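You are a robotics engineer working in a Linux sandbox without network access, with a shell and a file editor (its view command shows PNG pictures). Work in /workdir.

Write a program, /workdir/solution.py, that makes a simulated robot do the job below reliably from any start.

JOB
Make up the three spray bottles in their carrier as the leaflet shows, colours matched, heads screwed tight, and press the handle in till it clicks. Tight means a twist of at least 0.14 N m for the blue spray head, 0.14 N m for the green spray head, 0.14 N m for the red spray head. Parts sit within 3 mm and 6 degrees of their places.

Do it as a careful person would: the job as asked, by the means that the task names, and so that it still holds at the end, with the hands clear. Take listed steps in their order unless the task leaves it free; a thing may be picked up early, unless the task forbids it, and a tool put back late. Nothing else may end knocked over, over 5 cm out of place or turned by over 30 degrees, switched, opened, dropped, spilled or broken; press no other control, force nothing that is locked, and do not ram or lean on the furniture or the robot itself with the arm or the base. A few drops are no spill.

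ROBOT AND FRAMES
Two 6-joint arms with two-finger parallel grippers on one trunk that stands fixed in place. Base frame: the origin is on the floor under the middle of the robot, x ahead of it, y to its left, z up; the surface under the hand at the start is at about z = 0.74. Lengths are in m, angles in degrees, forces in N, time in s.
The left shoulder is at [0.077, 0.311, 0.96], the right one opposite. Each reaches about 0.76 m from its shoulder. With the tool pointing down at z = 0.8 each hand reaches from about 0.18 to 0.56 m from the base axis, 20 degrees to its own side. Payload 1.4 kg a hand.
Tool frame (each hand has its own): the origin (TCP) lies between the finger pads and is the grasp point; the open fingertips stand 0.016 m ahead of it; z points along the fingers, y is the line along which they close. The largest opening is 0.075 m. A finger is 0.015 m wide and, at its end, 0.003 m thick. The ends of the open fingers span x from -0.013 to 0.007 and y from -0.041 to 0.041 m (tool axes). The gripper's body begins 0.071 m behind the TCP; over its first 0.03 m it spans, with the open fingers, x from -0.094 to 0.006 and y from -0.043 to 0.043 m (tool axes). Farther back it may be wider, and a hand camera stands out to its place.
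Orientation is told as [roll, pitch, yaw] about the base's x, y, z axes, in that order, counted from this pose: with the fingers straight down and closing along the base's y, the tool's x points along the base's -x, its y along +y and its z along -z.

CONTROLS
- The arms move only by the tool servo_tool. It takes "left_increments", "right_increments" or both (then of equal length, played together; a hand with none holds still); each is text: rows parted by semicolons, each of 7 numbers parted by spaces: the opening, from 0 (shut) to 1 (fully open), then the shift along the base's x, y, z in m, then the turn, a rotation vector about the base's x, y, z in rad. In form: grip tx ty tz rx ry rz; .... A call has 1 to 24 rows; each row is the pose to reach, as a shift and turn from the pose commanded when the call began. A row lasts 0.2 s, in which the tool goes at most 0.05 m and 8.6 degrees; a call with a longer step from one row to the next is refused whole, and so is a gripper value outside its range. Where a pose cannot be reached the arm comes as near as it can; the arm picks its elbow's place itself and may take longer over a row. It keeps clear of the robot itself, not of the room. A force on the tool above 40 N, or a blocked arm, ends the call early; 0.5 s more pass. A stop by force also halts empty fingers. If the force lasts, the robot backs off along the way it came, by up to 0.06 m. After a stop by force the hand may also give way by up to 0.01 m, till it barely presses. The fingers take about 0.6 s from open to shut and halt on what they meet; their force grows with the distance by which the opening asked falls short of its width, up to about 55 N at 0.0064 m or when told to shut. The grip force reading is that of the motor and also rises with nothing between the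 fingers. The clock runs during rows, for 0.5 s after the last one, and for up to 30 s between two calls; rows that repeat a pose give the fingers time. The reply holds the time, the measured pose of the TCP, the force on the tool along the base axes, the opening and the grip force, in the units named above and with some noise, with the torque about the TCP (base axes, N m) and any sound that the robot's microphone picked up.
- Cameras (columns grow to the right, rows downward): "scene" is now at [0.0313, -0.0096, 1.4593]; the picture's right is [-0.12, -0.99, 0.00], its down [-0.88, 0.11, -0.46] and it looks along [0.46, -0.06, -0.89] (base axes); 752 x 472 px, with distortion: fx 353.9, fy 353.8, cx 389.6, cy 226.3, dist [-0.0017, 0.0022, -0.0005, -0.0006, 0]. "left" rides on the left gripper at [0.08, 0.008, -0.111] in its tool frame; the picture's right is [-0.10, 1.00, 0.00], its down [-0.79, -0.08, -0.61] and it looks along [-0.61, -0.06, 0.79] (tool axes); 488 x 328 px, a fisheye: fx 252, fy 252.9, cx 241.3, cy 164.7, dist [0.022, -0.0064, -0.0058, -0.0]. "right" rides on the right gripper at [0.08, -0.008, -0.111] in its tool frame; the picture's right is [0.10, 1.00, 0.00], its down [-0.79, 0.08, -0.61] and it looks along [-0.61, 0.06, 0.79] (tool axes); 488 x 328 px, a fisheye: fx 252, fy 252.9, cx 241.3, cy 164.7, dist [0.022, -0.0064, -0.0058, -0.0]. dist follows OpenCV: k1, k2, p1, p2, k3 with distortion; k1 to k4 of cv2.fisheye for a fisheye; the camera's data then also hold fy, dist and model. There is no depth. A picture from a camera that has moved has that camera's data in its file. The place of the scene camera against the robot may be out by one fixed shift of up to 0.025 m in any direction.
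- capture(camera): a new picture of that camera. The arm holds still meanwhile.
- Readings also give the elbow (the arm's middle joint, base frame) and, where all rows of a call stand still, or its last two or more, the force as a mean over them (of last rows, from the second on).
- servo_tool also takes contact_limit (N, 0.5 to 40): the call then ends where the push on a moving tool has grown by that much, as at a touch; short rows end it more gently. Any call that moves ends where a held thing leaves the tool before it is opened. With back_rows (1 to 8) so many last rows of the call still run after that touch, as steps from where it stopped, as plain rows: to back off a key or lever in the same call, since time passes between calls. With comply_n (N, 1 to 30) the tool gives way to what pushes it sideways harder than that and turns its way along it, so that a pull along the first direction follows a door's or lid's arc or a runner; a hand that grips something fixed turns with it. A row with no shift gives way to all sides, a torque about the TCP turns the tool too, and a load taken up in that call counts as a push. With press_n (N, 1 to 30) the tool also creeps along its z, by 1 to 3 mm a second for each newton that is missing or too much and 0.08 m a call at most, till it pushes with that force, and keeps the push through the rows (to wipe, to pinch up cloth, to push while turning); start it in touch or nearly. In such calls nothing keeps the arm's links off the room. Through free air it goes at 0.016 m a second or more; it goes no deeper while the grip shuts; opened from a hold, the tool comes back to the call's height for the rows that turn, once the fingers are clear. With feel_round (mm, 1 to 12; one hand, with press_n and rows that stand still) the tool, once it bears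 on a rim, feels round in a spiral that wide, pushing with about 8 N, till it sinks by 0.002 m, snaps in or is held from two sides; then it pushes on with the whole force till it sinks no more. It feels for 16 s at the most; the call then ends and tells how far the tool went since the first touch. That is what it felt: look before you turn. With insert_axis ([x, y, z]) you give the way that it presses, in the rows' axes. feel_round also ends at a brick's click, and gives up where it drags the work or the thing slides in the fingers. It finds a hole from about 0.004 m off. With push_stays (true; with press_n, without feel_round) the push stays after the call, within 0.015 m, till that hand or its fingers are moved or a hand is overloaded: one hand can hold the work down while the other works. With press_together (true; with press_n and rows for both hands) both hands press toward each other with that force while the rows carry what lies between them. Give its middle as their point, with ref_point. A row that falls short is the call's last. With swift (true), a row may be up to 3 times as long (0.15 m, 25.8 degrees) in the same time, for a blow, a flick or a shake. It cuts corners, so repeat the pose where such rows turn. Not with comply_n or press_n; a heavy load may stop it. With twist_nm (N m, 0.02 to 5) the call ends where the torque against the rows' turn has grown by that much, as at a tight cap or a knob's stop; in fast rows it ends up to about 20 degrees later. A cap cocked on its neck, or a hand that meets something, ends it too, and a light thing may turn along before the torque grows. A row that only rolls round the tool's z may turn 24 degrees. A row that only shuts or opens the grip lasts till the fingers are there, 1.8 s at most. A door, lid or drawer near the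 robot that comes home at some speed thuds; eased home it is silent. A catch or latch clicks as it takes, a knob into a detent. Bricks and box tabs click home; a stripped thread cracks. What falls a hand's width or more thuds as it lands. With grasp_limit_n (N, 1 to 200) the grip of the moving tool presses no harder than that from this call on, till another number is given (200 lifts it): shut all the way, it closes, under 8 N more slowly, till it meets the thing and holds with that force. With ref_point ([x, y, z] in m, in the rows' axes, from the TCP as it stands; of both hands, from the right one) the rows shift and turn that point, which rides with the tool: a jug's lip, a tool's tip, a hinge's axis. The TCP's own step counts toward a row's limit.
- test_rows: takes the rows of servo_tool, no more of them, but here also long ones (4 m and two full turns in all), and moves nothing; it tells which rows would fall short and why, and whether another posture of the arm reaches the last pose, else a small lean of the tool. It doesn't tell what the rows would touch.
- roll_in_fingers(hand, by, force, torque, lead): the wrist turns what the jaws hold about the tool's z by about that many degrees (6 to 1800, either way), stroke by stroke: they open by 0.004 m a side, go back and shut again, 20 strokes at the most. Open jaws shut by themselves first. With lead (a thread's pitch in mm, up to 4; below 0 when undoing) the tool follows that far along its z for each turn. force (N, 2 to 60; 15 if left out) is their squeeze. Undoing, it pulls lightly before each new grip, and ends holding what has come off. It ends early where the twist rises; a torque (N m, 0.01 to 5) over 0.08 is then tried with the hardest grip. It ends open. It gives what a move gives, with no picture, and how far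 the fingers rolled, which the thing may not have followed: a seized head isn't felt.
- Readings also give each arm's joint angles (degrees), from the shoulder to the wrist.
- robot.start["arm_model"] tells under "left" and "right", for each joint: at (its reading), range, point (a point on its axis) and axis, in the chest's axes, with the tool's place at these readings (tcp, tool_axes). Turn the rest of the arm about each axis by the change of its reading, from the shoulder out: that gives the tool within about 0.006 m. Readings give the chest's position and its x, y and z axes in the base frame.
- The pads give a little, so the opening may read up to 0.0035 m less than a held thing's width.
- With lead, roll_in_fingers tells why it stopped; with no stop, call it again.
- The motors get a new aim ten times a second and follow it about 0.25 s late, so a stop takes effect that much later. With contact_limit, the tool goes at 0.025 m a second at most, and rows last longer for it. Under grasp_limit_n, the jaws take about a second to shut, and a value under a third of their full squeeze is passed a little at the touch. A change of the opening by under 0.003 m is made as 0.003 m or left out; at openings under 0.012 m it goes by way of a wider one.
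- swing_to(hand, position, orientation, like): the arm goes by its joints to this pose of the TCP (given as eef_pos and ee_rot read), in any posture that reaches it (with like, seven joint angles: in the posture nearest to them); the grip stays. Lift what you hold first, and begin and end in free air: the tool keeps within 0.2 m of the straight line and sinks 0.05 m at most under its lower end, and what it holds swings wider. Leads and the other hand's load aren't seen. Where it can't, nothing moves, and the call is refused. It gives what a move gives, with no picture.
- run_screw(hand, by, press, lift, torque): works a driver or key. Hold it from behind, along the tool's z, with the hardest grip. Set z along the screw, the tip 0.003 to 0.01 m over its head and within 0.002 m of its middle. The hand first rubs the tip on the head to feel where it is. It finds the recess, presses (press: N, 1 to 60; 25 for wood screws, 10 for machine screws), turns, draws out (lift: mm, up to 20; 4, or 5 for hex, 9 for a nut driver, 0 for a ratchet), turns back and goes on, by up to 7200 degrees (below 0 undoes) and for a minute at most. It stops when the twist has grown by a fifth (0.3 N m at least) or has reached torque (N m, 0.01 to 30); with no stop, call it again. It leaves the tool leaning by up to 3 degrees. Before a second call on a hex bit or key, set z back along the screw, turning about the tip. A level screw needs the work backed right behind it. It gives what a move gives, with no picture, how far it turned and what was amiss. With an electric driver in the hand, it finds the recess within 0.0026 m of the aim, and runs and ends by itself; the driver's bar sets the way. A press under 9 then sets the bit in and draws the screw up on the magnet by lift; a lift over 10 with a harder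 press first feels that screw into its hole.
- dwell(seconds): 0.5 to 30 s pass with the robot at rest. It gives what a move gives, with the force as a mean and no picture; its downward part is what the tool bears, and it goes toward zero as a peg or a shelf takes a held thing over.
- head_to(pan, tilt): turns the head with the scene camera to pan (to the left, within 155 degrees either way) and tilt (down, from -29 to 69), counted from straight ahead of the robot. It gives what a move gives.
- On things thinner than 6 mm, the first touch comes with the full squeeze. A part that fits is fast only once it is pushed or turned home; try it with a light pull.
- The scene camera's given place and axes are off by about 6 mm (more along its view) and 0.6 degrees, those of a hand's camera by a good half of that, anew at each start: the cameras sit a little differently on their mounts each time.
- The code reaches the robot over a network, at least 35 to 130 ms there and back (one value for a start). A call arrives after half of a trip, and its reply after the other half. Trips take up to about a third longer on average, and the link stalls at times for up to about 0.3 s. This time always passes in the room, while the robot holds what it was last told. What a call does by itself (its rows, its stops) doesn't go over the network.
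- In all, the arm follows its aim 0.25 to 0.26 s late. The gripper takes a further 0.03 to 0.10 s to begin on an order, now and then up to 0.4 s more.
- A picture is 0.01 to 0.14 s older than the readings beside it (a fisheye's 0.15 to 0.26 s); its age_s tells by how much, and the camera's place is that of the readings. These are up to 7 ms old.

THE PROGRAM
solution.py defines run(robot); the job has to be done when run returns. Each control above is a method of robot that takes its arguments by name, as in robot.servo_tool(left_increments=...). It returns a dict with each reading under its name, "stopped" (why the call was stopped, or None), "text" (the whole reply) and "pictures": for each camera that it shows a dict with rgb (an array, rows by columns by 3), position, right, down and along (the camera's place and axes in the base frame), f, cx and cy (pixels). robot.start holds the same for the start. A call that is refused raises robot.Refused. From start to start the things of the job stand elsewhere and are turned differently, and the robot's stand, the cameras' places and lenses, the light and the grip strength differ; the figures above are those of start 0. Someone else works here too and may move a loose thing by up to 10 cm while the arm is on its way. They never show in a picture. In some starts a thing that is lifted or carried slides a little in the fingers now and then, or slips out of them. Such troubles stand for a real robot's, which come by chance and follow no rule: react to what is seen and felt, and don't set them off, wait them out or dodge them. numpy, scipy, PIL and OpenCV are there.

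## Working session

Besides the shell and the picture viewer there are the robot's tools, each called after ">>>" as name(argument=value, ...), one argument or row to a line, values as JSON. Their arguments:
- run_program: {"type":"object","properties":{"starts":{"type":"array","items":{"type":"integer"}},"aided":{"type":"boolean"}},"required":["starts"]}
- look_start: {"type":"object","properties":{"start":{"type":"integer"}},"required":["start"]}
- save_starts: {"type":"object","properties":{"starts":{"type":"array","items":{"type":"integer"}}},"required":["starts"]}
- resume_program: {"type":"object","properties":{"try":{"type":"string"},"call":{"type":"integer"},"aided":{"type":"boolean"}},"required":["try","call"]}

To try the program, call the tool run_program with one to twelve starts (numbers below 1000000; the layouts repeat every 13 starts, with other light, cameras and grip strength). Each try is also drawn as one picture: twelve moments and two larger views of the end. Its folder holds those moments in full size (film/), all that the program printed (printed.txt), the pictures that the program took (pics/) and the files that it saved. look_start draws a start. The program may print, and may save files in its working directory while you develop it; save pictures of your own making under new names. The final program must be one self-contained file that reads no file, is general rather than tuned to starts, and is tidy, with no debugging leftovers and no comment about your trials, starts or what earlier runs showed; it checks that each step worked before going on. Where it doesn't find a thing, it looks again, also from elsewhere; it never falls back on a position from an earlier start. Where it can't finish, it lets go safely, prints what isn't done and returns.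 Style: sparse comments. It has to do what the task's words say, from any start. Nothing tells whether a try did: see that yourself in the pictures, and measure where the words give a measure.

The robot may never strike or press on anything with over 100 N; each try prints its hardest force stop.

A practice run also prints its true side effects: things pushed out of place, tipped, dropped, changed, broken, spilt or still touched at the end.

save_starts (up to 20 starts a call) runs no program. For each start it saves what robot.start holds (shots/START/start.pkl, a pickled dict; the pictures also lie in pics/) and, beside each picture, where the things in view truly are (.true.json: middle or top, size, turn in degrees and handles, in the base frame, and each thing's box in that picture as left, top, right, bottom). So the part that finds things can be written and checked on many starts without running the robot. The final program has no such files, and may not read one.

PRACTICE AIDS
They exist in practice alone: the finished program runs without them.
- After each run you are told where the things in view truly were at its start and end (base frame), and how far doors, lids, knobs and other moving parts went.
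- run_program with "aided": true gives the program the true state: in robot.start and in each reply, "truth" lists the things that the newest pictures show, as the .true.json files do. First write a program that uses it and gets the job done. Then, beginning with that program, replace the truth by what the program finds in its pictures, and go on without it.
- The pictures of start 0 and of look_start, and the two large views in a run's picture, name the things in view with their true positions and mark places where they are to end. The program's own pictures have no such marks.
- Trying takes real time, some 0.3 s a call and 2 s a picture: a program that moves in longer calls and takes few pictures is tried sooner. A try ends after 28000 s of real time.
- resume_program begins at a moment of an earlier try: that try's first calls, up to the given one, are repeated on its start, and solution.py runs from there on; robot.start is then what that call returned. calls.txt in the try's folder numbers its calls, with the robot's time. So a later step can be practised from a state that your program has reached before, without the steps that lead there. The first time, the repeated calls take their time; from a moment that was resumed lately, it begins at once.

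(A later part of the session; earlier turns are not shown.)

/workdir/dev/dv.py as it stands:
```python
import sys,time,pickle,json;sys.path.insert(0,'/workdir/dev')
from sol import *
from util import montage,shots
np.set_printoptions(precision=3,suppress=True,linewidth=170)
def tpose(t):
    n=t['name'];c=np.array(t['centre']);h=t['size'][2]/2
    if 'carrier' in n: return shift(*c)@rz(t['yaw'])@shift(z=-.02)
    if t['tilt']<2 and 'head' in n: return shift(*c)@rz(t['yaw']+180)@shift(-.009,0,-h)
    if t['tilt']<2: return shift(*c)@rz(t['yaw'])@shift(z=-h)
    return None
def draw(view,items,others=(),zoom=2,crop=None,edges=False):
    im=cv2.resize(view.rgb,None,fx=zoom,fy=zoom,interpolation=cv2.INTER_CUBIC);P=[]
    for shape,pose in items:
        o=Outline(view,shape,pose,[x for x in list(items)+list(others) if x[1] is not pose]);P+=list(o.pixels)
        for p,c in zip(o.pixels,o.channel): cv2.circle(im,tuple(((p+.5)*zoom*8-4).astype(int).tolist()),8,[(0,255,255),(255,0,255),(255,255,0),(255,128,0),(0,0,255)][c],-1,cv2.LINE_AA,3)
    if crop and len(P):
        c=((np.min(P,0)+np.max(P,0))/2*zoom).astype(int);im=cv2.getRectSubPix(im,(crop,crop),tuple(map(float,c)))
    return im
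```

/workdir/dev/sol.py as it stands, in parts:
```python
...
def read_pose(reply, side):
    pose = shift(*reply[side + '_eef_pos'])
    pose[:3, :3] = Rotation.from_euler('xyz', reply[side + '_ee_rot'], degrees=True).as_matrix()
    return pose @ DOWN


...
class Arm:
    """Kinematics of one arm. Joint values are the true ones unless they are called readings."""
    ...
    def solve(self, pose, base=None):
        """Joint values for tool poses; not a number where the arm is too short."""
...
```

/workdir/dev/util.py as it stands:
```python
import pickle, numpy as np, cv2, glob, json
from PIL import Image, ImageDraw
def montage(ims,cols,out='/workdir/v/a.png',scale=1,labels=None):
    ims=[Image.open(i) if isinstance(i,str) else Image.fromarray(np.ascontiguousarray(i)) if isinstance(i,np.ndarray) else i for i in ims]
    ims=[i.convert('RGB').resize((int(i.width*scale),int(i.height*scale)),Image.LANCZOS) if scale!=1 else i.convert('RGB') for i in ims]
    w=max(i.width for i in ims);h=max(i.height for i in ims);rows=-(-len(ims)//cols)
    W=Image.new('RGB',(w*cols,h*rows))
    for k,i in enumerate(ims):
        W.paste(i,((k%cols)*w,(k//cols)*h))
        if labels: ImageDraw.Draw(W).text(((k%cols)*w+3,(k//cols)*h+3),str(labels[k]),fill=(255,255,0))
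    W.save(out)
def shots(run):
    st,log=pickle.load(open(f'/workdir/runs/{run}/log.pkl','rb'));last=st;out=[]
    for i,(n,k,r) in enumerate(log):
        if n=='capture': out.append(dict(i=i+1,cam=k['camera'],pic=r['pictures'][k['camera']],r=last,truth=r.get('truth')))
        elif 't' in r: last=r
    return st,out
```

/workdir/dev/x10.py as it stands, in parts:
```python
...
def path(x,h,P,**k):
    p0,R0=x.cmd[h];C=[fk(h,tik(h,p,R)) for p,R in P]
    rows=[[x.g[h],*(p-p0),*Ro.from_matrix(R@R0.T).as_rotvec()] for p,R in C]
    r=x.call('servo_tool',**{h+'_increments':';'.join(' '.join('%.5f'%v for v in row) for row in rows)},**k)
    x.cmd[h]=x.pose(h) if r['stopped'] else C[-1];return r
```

>>> run_program(
  starts=[0,3,4,7],
  aided=true,
)

```text
start 0: the program ran to its end; ended at 19 s after 10 calls; force stops 0; side effects: spray bottle red is still touched; picture: runs/022_start0/film.png
truly, at the start (base frame, m): bottle carrier middle [0.358, -0.072, 0.769], turned -1.0 degrees; blue spray bottle middle [0.436, 0.234, 0.815], turned 29.0 degrees; blue neck ring middle [0.386, 0.336, 0.752], turned -22.0 degrees; dip tube middle [0.522, 0.25, 0.823], turned -90.0 degrees; green spray bottle middle [0.462, 0.326, 0.815], turned 34.0 degrees; green neck ring middle [0.623, 0.241, 0.754], turned 153.0 degrees; dip tube middle [0.522, 0.19, 0.822], turned -90.0 degrees; red spray bottle middle [0.437, 0.11, 0.815], turned -91.0 degrees; red neck ring middle [0.322, 0.192, 0.754], turned -90.0 degrees; dip tube middle [0.522, 0.13, 0.822], turned -90.0 degrees; blue spray head middle [0.333, -0.5, 0.754], turned 170.0 degrees; green spray head middle [0.517, 0.005, 0.763], turned 120.0 degrees; red spray head middle [0.434, -0.447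, 0.763], turned -98.0 degrees; carrying handle middle [0.517, -0.28, 0.864], turned -90.0 degrees; brown carton right bottom flap middle [0.334, 0.62, 0.744], turned to -0.0 degrees (shut 90.0, open 0.0); drying rack middle [0.372, -0.315, 0.759], turned -90.0 degrees
truly, at the end (base frame, m): bottle carrier middle [0.358, -0.072, 0.769], turned -1.0 degrees; blue spray bottle middle [0.436, 0.234, 0.815], turned 29.0 degrees; blue neck ring middle [0.386, 0.336, 0.752], turned -22.0 degrees; green spray bottle middle [0.462, 0.326, 0.815], turned 34.0 degrees; green neck ring middle [0.623, 0.241, 0.754], turned 153.0 degrees; dip tube middle [0.522, 0.19, 0.822], turned -90.0 degrees; red spray bottle middle [0.436, 0.109, 0.814], turned -85.0 degrees; red neck ring middle [0.322, 0.192, 0.754], turned -90.0 degrees; dip tube middle [0.522, 0.13, 0.822], turned -90.0 degrees; blue spray head middle [0.333, -0.5, 0.754], turned 170.0 degrees; green spray head middle [0.517, 0.005, 0.763], turned 120.0 degrees; red spray head middle [0.434, -0.448, 0.763], turned -98.0 degrees; carrying handle middle [0.517, -0.28, 0.864], turned -90.0 degrees; beige work board middle [0.522, -0.06, 0.744], turned -90.0 degrees; tube stand middle [0.522, 0.19, 0.771], turned -90.0 degrees; spray bottle leaflet middle [0.686, -0.03, 0.882], turned -90.0 degrees
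truly, parts that move: brown carton right bottom flap turns from 90 (shut) to 0 (open) degrees: -0 at the start, -0 to -0 on the way, -0 at the end; brown carton back bottom flap turns from 90 (shut) to 0 (open) degrees: 0 at the start, 0 to 0 on the way, 0 at the end
Traceback (most recent call last):
  File "solution.py", line 914, in call
    reply = getattr(self.robot, name)(**options)
  File "solution.py", line 1161, in call
    r = getattr(s.rb, name)(**k)
Refused: row 1 steps farther than a row can; nothing moved

During handling of the above exception, another exception occurred:

Traceback (most recent call last):
  File "solution.py", line 1177, in run
    try: job.prepare()
         ~~~~~~~~~~~^^
  File "solution.py", line 1143, in prepare
    if self.calibrate_arms() and self.align_scene():
       ~~~~~~~~~~~~~~~~~~~^^
  File "solution.py", line 1094, in calibrate_arms
    self.go(arm, goal, FULL_OPENING, rest=4, margins=(.05, .035))
    ~~~~~~~^^^^^^^^^^^^^^^^^^^^^^^^^^^^^^^^^^^^^^^^^^^^^^^^^^^^^^
  File "solution.py", line 986, in go
    stop = self.follow(arm, path, .8 if arm.held else 1, rest)
  File "solution.py", line 960, in follow
    stop = self.send(arm, aims + aims[-1:] * rest, **options)
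  File "solution.py", line 933, in send
    reply = self.call('servo_tool', **{arm.side + '_increments': text}, **options)
  File "solution.py", line 916, in call
    raise Trouble(f'{name} was refused: {refusal}')
<run_path>.Trouble: servo_tool was refused: row 1 steps farther than a row can; nothing moved
10 calls 28s cpu 3 [ 12.23 -22.16  -0.  ] {'red bottle': None, 'green bottle': None, 'blue bottle': None, 'red head': None, 'green head': None, 'blue head': None, 'red ring': None, 'green ring': None, 'blue ring': None, 'handle': 2}

start 3: the program ran to its end; ended at 114 s after 58 calls; force stops 0; side effects: none; picture: runs/022_start3/film.png
truly, at the start (base frame, m): bottle carrier middle [0.439, 0.004, 0.769], turned 98.0 degrees; blue spray bottle middle [0.407, 0.243, 0.815], turned 0.0 degrees; blue neck ring middle [0.322, 0.314, 0.754], turned -90.0 degrees; dip tube middle [0.522, 0.3, 0.822], turned -90.0 degrees; green spray bottle middle [0.381, 0.467, 0.765], turned -3.0 degrees; green neck ring middle [0.595, 0.276, 0.754], turned -166.0 degrees; dip tube middle [0.522, 0.24, 0.822], turned -90.0 degrees; red spray bottle middle [0.431, 0.47, 0.765], turned 177.0 degrees; red neck ring middle [0.322, 0.242, 0.754], turned -90.0 degrees; dip tube middle [0.522, 0.18, 0.822], turned -90.0 degrees; blue spray head middle [0.4, -0.417, 0.759], turned -118.0 degrees; green spray head middle [0.401, -0.217, 0.768], turned -47.0 degrees; red spray head middle [0.529, -0.346, 0.763], turned 95.0 degrees; carrying handle middle [0.517, -0.23, 0.864], turned -90.0 degrees; drying rack middle [0.372, -0.265, 0.759], turned -90.0 degrees; brown carton right bottom flap middle [0.334, 0.67, 0.744], turned to -0.0 degrees (shut 90.0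, open 0.0)
truly, at the end (base frame, m): bottle carrier middle [0.439, 0.004, 0.769], turned 98.0 degrees; blue spray bottle middle [0.407, 0.243, 0.815], turned 0.0 degrees; blue neck ring middle [0.322, 0.314, 0.754], turned -90.0 degrees; dip tube middle [0.522, 0.3, 0.822], turned -90.0 degrees; green spray bottle middle [0.381, 0.467, 0.765], turned -3.0 degrees; green neck ring middle [0.595, 0.276, 0.754], turned -166.0 degrees; dip tube middle [0.522, 0.24, 0.822], turned -90.0 degrees; red spray bottle middle [0.431, 0.47, 0.765], turned 177.0 degrees; red neck ring middle [0.322, 0.242, 0.754], turned -90.0 degrees; dip tube middle [0.522, 0.18, 0.822], turned -90.0 degrees; blue spray head middle [0.4, -0.417, 0.759], turned -118.0 degrees; green spray head middle [0.401, -0.217, 0.768], turned -47.0 degrees; red spray head middle [0.529, -0.346, 0.763], turned 95.0 degrees; carrying handle middle [0.517, -0.23, 0.864], turned -90.0 degrees; brown carton right bottom flap middle [0.334, 0.67, 0.744], turned to -0.0 degrees (shut 90.0, open 0.0); brown carton back bottom flap middle [0.33, 0.705, 0.751], turned to 0.0 degrees (shut 90.0, open 0.0)
truly, parts that move: brown carton right bottom flap turns from 90 (shut) to 0 (open) degrees: -0 at the start, -0 to -0 on the way, -0 at the end; brown carton back bottom flap turns from 90 (shut) to 0 (open) degrees: 0 at the start, 0 to 0 on the way, 0 at the end
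misses [5.3 2.8 1.7 1.3 1.3 0.9 4.  2.4 1.8 3.9 1.9 5.9 1.3 3.  3.7 2.6 2.  1.2 2.4 2.5 2.7 1.7]
58 calls 105s cpu 8 [-9.6  -5.13  0.  ] {'red bottle': None, 'green bottle': None, 'blue bottle': None, 'red head': None, 'green head': None, 'blue head': None, 'red ring': None, 'green ring': None, 'blue ring': None, 'handle': 5}

start 4: the program ran to its end; ended at 116 s after 59 calls; force stops 0; side effects: none; picture: runs/022_start4/film.png
truly, at the start (base frame, m): bottle carrier middle [0.558, -0.026, 0.769], turned -46.0 degrees; blue spray bottle middle [0.377, 0.151, 0.815], turned 44.0 degrees; blue neck ring middle [0.22, 0.16, 0.754], turned 14.0 degrees; dip tube middle [0.42, 0.272, 0.822], turned -46.0 degrees; green spray bottle middle [0.314, 0.277, 0.815], turned -28.0 degrees; green neck ring middle [0.405, 0.017, 0.754], turned -44.0 degrees; dip tube middle [0.462, 0.229, 0.822], turned -46.0 degrees; red spray bottle middle [0.469, 0.105, 0.815], turned -161.0 degrees; red neck ring middle [0.31, 0.034, 0.754], turned -80.0 degrees; dip tube middle [0.504, 0.186, 0.822], turned -46.0 degrees; blue spray head middle [0.702, -0.064, 0.763], turned -136.0 degrees; green spray head middle [0.597, -0.194, 0.763], turned -129.0 degrees; red spray head middle [0.665, -0.301, 0.763], turned -83.0 degrees; carrying handle middle [0.787, -0.11, 0.864], turned -46.0 degrees; storage label middle [0.313, 0.419, 0.815], turned -45.0 degrees; label feeder middle [0.331, 0.437, 0.777], turned -45.0 degrees
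truly, at the end (base frame, m): bottle carrier middle [0.558, -0.026, 0.769], turned -46.0 degrees; blue spray bottle middle [0.377, 0.151, 0.815], turned 44.0 degrees; blue neck ring middle [0.22, 0.16, 0.754], turned 14.0 degrees; dip tube middle [0.42, 0.272, 0.822], turned -46.0 degrees; green spray bottle middle [0.314, 0.277, 0.815], turned -28.0 degrees; green neck ring middle [0.405, 0.017, 0.754], turned -44.0 degrees; dip tube middle [0.462, 0.229, 0.822], turned -46.0 degrees; red spray bottle middle [0.469, 0.105, 0.815], turned -161.0 degrees; red neck ring middle [0.31, 0.034, 0.754], turned -80.0 degrees; dip tube middle [0.504, 0.186, 0.822], turned -46.0 degrees; blue spray head middle [0.702, -0.064, 0.763], turned -136.0 degrees; green spray head middle [0.597, -0.194, 0.763], turned -129.0 degrees; red spray head middle [0.665, -0.301, 0.763], turned -83.0 degrees; carrying handle middle [0.787, -0.11, 0.864], turned -46.0 degrees; storage label middle [0.313, 0.419, 0.815], turned -45.0 degrees; washing soda box middle [0.249, 0.553, 0.758], turned 48.0 degrees
misses [2.4 2.2 2.1 2.8 1.5 6.4 1.9 3.4 2.6 1.3 1.3 2.  2.8 5.5 2.3 1.9 3.  3.8 2.4 3.1 2.1 2.9 1.3]
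59 calls 109s cpu 8 [-5.53 -6.77  0.  ] {'red bottle': 4, 'green bottle': 7, 'blue bottle': 4, 'red head': 2, 'green head': 5, 'blue head': 2, 'red ring': 4, 'green ring': 3, 'blue ring': 7, 'handle': 6}

start 7: the program ran to its end; ended at 45 s after 27 calls; force stops 0; side effects: spray bottle blue is still touched; picture: runs/022_start7/film.png
truly, at the start (base frame, m): bottle carrier middle [0.468, -0.198, 0.769], turned 94.0 degrees; blue spray bottle middle [0.377, -0.021, 0.815], turned 164.0 degrees; blue neck ring middle [0.495, 0.152, 0.754], turned 142.0 degrees; dip tube middle [0.525, 0.086, 0.822], turned -90.0 degrees; green spray bottle middle [0.361, 0.259, 0.766], turned -177.0 degrees; green neck ring middle [0.307, -0.234, 0.754], turned -114.0 degrees; dip tube middle [0.525, 0.025, 0.822], turned -90.0 degrees; red spray bottle middle [0.284, 0.154, 0.815], turned -75.0 degrees; red neck ring middle [0.273, 0.031, 0.754], turned -50.0 degrees; dip tube middle [0.525, -0.035, 0.822], turned -90.0 degrees; blue spray head middle [0.307, -0.391, 0.763], turned -145.0 degrees; green spray head middle [0.389, -0.385, 0.774], turned 83.0 degrees; red spray head middle [0.392, -0.516, 0.772], turned 90.0 degrees; carrying handle middle [0.522, -0.444, 0.864], turned -90.0 degrees; beige work board middle [0.526, -0.224, 0.744], turned -90.0 degrees; drying rack middle [0.378, -0.48, 0.759], turned -90.0 degrees
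truly, at the end (base frame, m): bottle carrier middle [0.468, -0.198, 0.769], turned 94.0 degrees; blue spray bottle middle [0.374, -0.011, 0.817], turned 161.0 degrees; blue neck ring middle [0.495, 0.152, 0.754], turned 142.0 degrees; dip tube middle [0.525, 0.086, 0.822], turned -90.0 degrees; green neck ring middle [0.307, -0.234, 0.754], turned -114.0 degrees; dip tube middle [0.525, 0.026, 0.822], turned -90.0 degrees; red spray bottle middle [0.285, 0.154, 0.815], turned -75.0 degrees; red neck ring middle [0.273, 0.031, 0.754], turned -50.0 degrees; dip tube middle [0.525, -0.034, 0.822], turned -90.0 degrees; blue spray head middle [0.307, -0.391, 0.763], turned -145.0 degrees; green spray head middle [0.389, -0.385, 0.773], turned 83.0 degrees; red spray head middle [0.392, -0.516, 0.772], turned 90.0 degrees; carrying handle middle [0.522, -0.444, 0.864], turned -90.0 degrees; tube stand middle [0.525, 0.026, 0.771], turned -90.0 degrees; beige work board middle [0.526, -0.224, 0.744], turned -90.0 degrees; drying rack middle [0.378, -0.48, 0.759], turned -90.0 degrees
truly, parts that move: brown carton back bottom flap turns from 90 (shut) to 0 (open) degrees: 0 at the start, 0 to 0 on the way, 0 at the end; brown carton right bottom flap turns from 90 (shut) to 0 (open) degrees: -0 at the start, -0 to -0 on the way, -0 at the end
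Traceback (most recent call last):
  File "solution.py", line 914, in call
    reply = getattr(self.robot, name)(**options)
  File "solution.py", line 1161, in call
    r = getattr(s.rb, name)(**k)
Refused: row 1 steps farther than a row can; nothing moved

During handling of the above exception, another exception occurred:

Traceback (most recent call last):
  File "solution.py", line 1177, in run
    try: job.prepare()
         ~~~~~~~~~~~^^
  File "solution.py", line 1143, in prepare
    if self.calibrate_arms() and self.align_scene():
       ~~~~~~~~~~~~~~~~~~~^^
  File "solution.py", line 1094, in calibrate_arms
    self.go(arm, goal, FULL_OPENING, rest=4, margins=(.05, .035))
    ~~~~~~~^^^^^^^^^^^^^^^^^^^^^^^^^^^^^^^^^^^^^^^^^^^^^^^^^^^^^^
  File "solution.py", line 986, in go
    stop = self.follow(arm, path, .8 if arm.held else 1, rest)
  File "solution.py", line 960, in follow
    stop = self.send(arm, aims + aims[-1:] * rest, **options)
  File "solution.py", line 933, in send
    reply = self.call('servo_tool', **{arm.side + '_increments': text}, **options)
  File "solution.py", line 916, in call
    raise Trouble(f'{name} was refused: {refusal}')
<run_path>.Trouble: servo_tool was refused: row 1 steps farther than a row can; nothing moved
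27 calls 48s cpu 3 [-3.55 16.51 -0.  ] {'red bottle': None, 'green bottle': None, 'blue bottle': None, 'red head': None, 'green head': None, 'blue head': None, 'red ring': None, 'green ring': None, 'blue ring': None, 'handle': 4}
```

```bash
cd /workdir && cat >> dev/dv.py <<'EOF'
def calls(run):
    f=open(f'/workdir/runs/{run}/calls.pkl','rb');st=pickle.load(f);L=[]
    while True:
        try: L.append(pickle.load(f))
        except Exception: return st,L
def pic(p): return {**p,'rgb':cv2.imdecode(p['rgb'],1)}
def odd(r): return {k:v for k,v in r.items() if v and not k.startswith(('left_','right_','chest','head pan')) and k not in('t','truth','pictures') and 'allow' not in k}
def rows(k): return [(h,np.array([[float(x) for x in r.split()] for r in k[h+'_increments'].split(';')])) for h in('left','right') if h+'_increments' in k][0]
EOF
python -c "
import sys;sys.path.insert(0,'dev')
from dv import *
for run in ('022_start0','022_start7'):
  st,L=calls(run)
  for n,k,r in L[-4:]:
    print(n,r.get('t'),odd(r),r.get('left_force'),len(rows(k)[1]) if n=='servo_tool' else '')
st,L=calls('022_start4');cmd={h:read_pose(st,h) for h in ('left','right')};A={h:Arm(h,st) for h in cmd};E=[];tl=0
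for n,k,r in L:
  if n=='servo_tool':
    h,R=rows(k);a=A[h];p=cmd[h].copy();q0=a.solve(p);p[:3,3]+=R[-1,1:4];p[:3,:3]=Rotation.from_rotvec(R[-1,4:]).as_matrix()@p[:3,:3];cmd[h]=p;q1=a.solve(p)
    print(h,len(R),round(r['t']-tl,1),np.sign(q1-q0),(q1-a.solve(read_pose(r,h))).round(2),odd(r));tl=r['t']
" | head -40; tail -3 runs/022_start0/calls.txt | cut -c1-300
```

```text
servo_tool 15.0 {} [-0.6, 0.9, 9.0] 21
capture None {} None 
servo_tool 18.3 {} [1.0, 1.2, 20.1] 13
capture None {} None 
servo_tool 42.0 {} [1.2, -0.9, -0.5] 12
capture None {} None 
servo_tool 45.1 {} [0.5, -2.2, 10.7] 12
capture None {} None 
left 9 2.6 [-1. -1.  1. -1. -1.  1.] [-0.18 -0.12  0.04 -0.12 -0.08  0.26] {}
right 15 3.6 [-1. -1.  1. -1. -1. -1.] [ 0.27  0.35 -0.43  0.17 -0.02  0.24] {}
left 16 8.4 [ 1.  1. -1. -1. -1. -1.] [ 0.03  0.19 -0.01 -0.51  0.16 -0.41] {}
left 14 3.4 [ 1.  1. -1. -1.  1. -1.] [ 0.06  0.15  0.34 -1.04  0.35 -0.41] {}
left 10 2.8 [ 1.  1. -1.  1.  1.  1.] [ 0.04  0.66 -1.04  0.82  0.17  0.12] {}
left 9 2.5 [ 1.  1. -1.  1.  1.  1.] [-0.   -0.2   0.62 -0.09  0.05  0.22] {}
left 18 4.4 [-1. -1.  1. -1. -1.  1.] [ 0.16 -0.23  0.21 -0.59  0.15  0.39] {}
left 12 3.1 [ 1.  1.  1. -1.  1.  1.] [-0.05  0.2  -0.44 -0.01  0.14  0.12] {}
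left 13 3.4 [ 1. -1.  1. -1.  1. -1.] [ 0.08  0.1  -0.3  -0.24  0.1  -0.16] {}
left 12 3.1 [ 1.  1.  1. -1.  1. -1.] [-0.02  0.05 -0.04  0.17  0.   -0.17] {}
left 9 2.6 [-1. -1.  1. -1. -1. -1.] [-0.09 -0.3   0.19 -0.4  -0.33 -0.45] {}
left 16 3.9 [-1. -1.  1.  1. -1.  1.] [-0.05  0.17 -0.01 -0.18 -0.29  0.27] {}
left 13 3.2 [-1.  1.  1. -1. -1.  1.] [-0.03 -0.   -0.12  0.53 -0.33  0.57] {}
left 9 2.8 [ 1.  1. -1.  1.  1.  1.] [-0.05  0.1   0.06 -0.09  0.03  0.22] {}
left 12 3.1 [-1.  1. -1.  1. -1. -1.] [ 0.01  0.43 -0.7   0.86 -0.1  -0.1 ] {}
left 14 3.6 [-1.  1. -1.  1. -1. -1.] [-0.07  0.15  0.02  0.31 -0.45 -0.4 ] {}
left 19 4.6 [-1. -1.  1.  1.  1. -1.] [-0.07 -0.29  0.31  0.    0.47 -0.36] {}
right 19 4.4 [ 1.  1. -1. -1. -1. -1.] [ 0.07 -0.16  0.83 -0.67 -0.42 -0.24] {}
right 12 3.2 [-1.  1. -1.  1.  1.  1.] [-0.02  0.57 -0.84  0.74 -0.41  0.3 ] {}
right 18 4.5 [ 1. -1.  1. -1.  1. -1.] [ 0.01 -0.08 -0.19 -0.1   0.34 -0.36] {}
right 15 3.7 [ 1. -1.  1.  1.  1. -1.] [ 0.01 -0.28  0.13 -0.09  0.3  -0.65] {}
right 15 3.8 [ 1.  1.  1. -1.  1.  1.] [-0.06  0.14 -0.23  0.06  0.24  0.43] {}
right 14 3.5 [-1. -1.  1. -1. -1.  1.] [-0.16 -0.09 -0.19 -0.   -0.63  0.44] {}
right 21 5.0 [-1.  1. -1.  1.  1.  1.] [ 0.06  0.27 -0.14  0.15  0.19  0.51] {}
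right 14 3.5 [ 1.  1. -1.  1.  1. -1.] [ 0.1   0.01  0.15 -0.11  0.44 -0.31] {}
right 8 2.3 [ 1. -1.  1. -1.  1.  1.] [ 0.06 -0.2  -0.09 -0.08  0.57  0.28] {}
right 16 4.0 [-1. -1.  1. -1. -1.  1.] [-0.12 -0.09 -0.18 -0.22 -0.3   0.27] {}
right 16 4.0 [ 1.  1. -1. -1.  1. -1.] [-0.02  0.17 -0.44  0.51  0.35 -0.1 ] {}
right 14 3.4 [ 1.  1. -1.  1.  1. -1.] [ 0.03 -0.07 -0.11  0.43  0.23 -0.35] {}
right 13 3.4 [-1. -1.  1. -1. -1. -1.] [-0.08  0.03 -0.14  0.14 -0.41 -0.28] {}
right 24 5.5 [-1. -1. -1.  1.  1.  1.] [ 0.06 -0.23 -0.03  0.26  0.22  0.7 ] {}
7 15.1 s capture
8 18.3 s servo_tool
9 18.4 s capture
```

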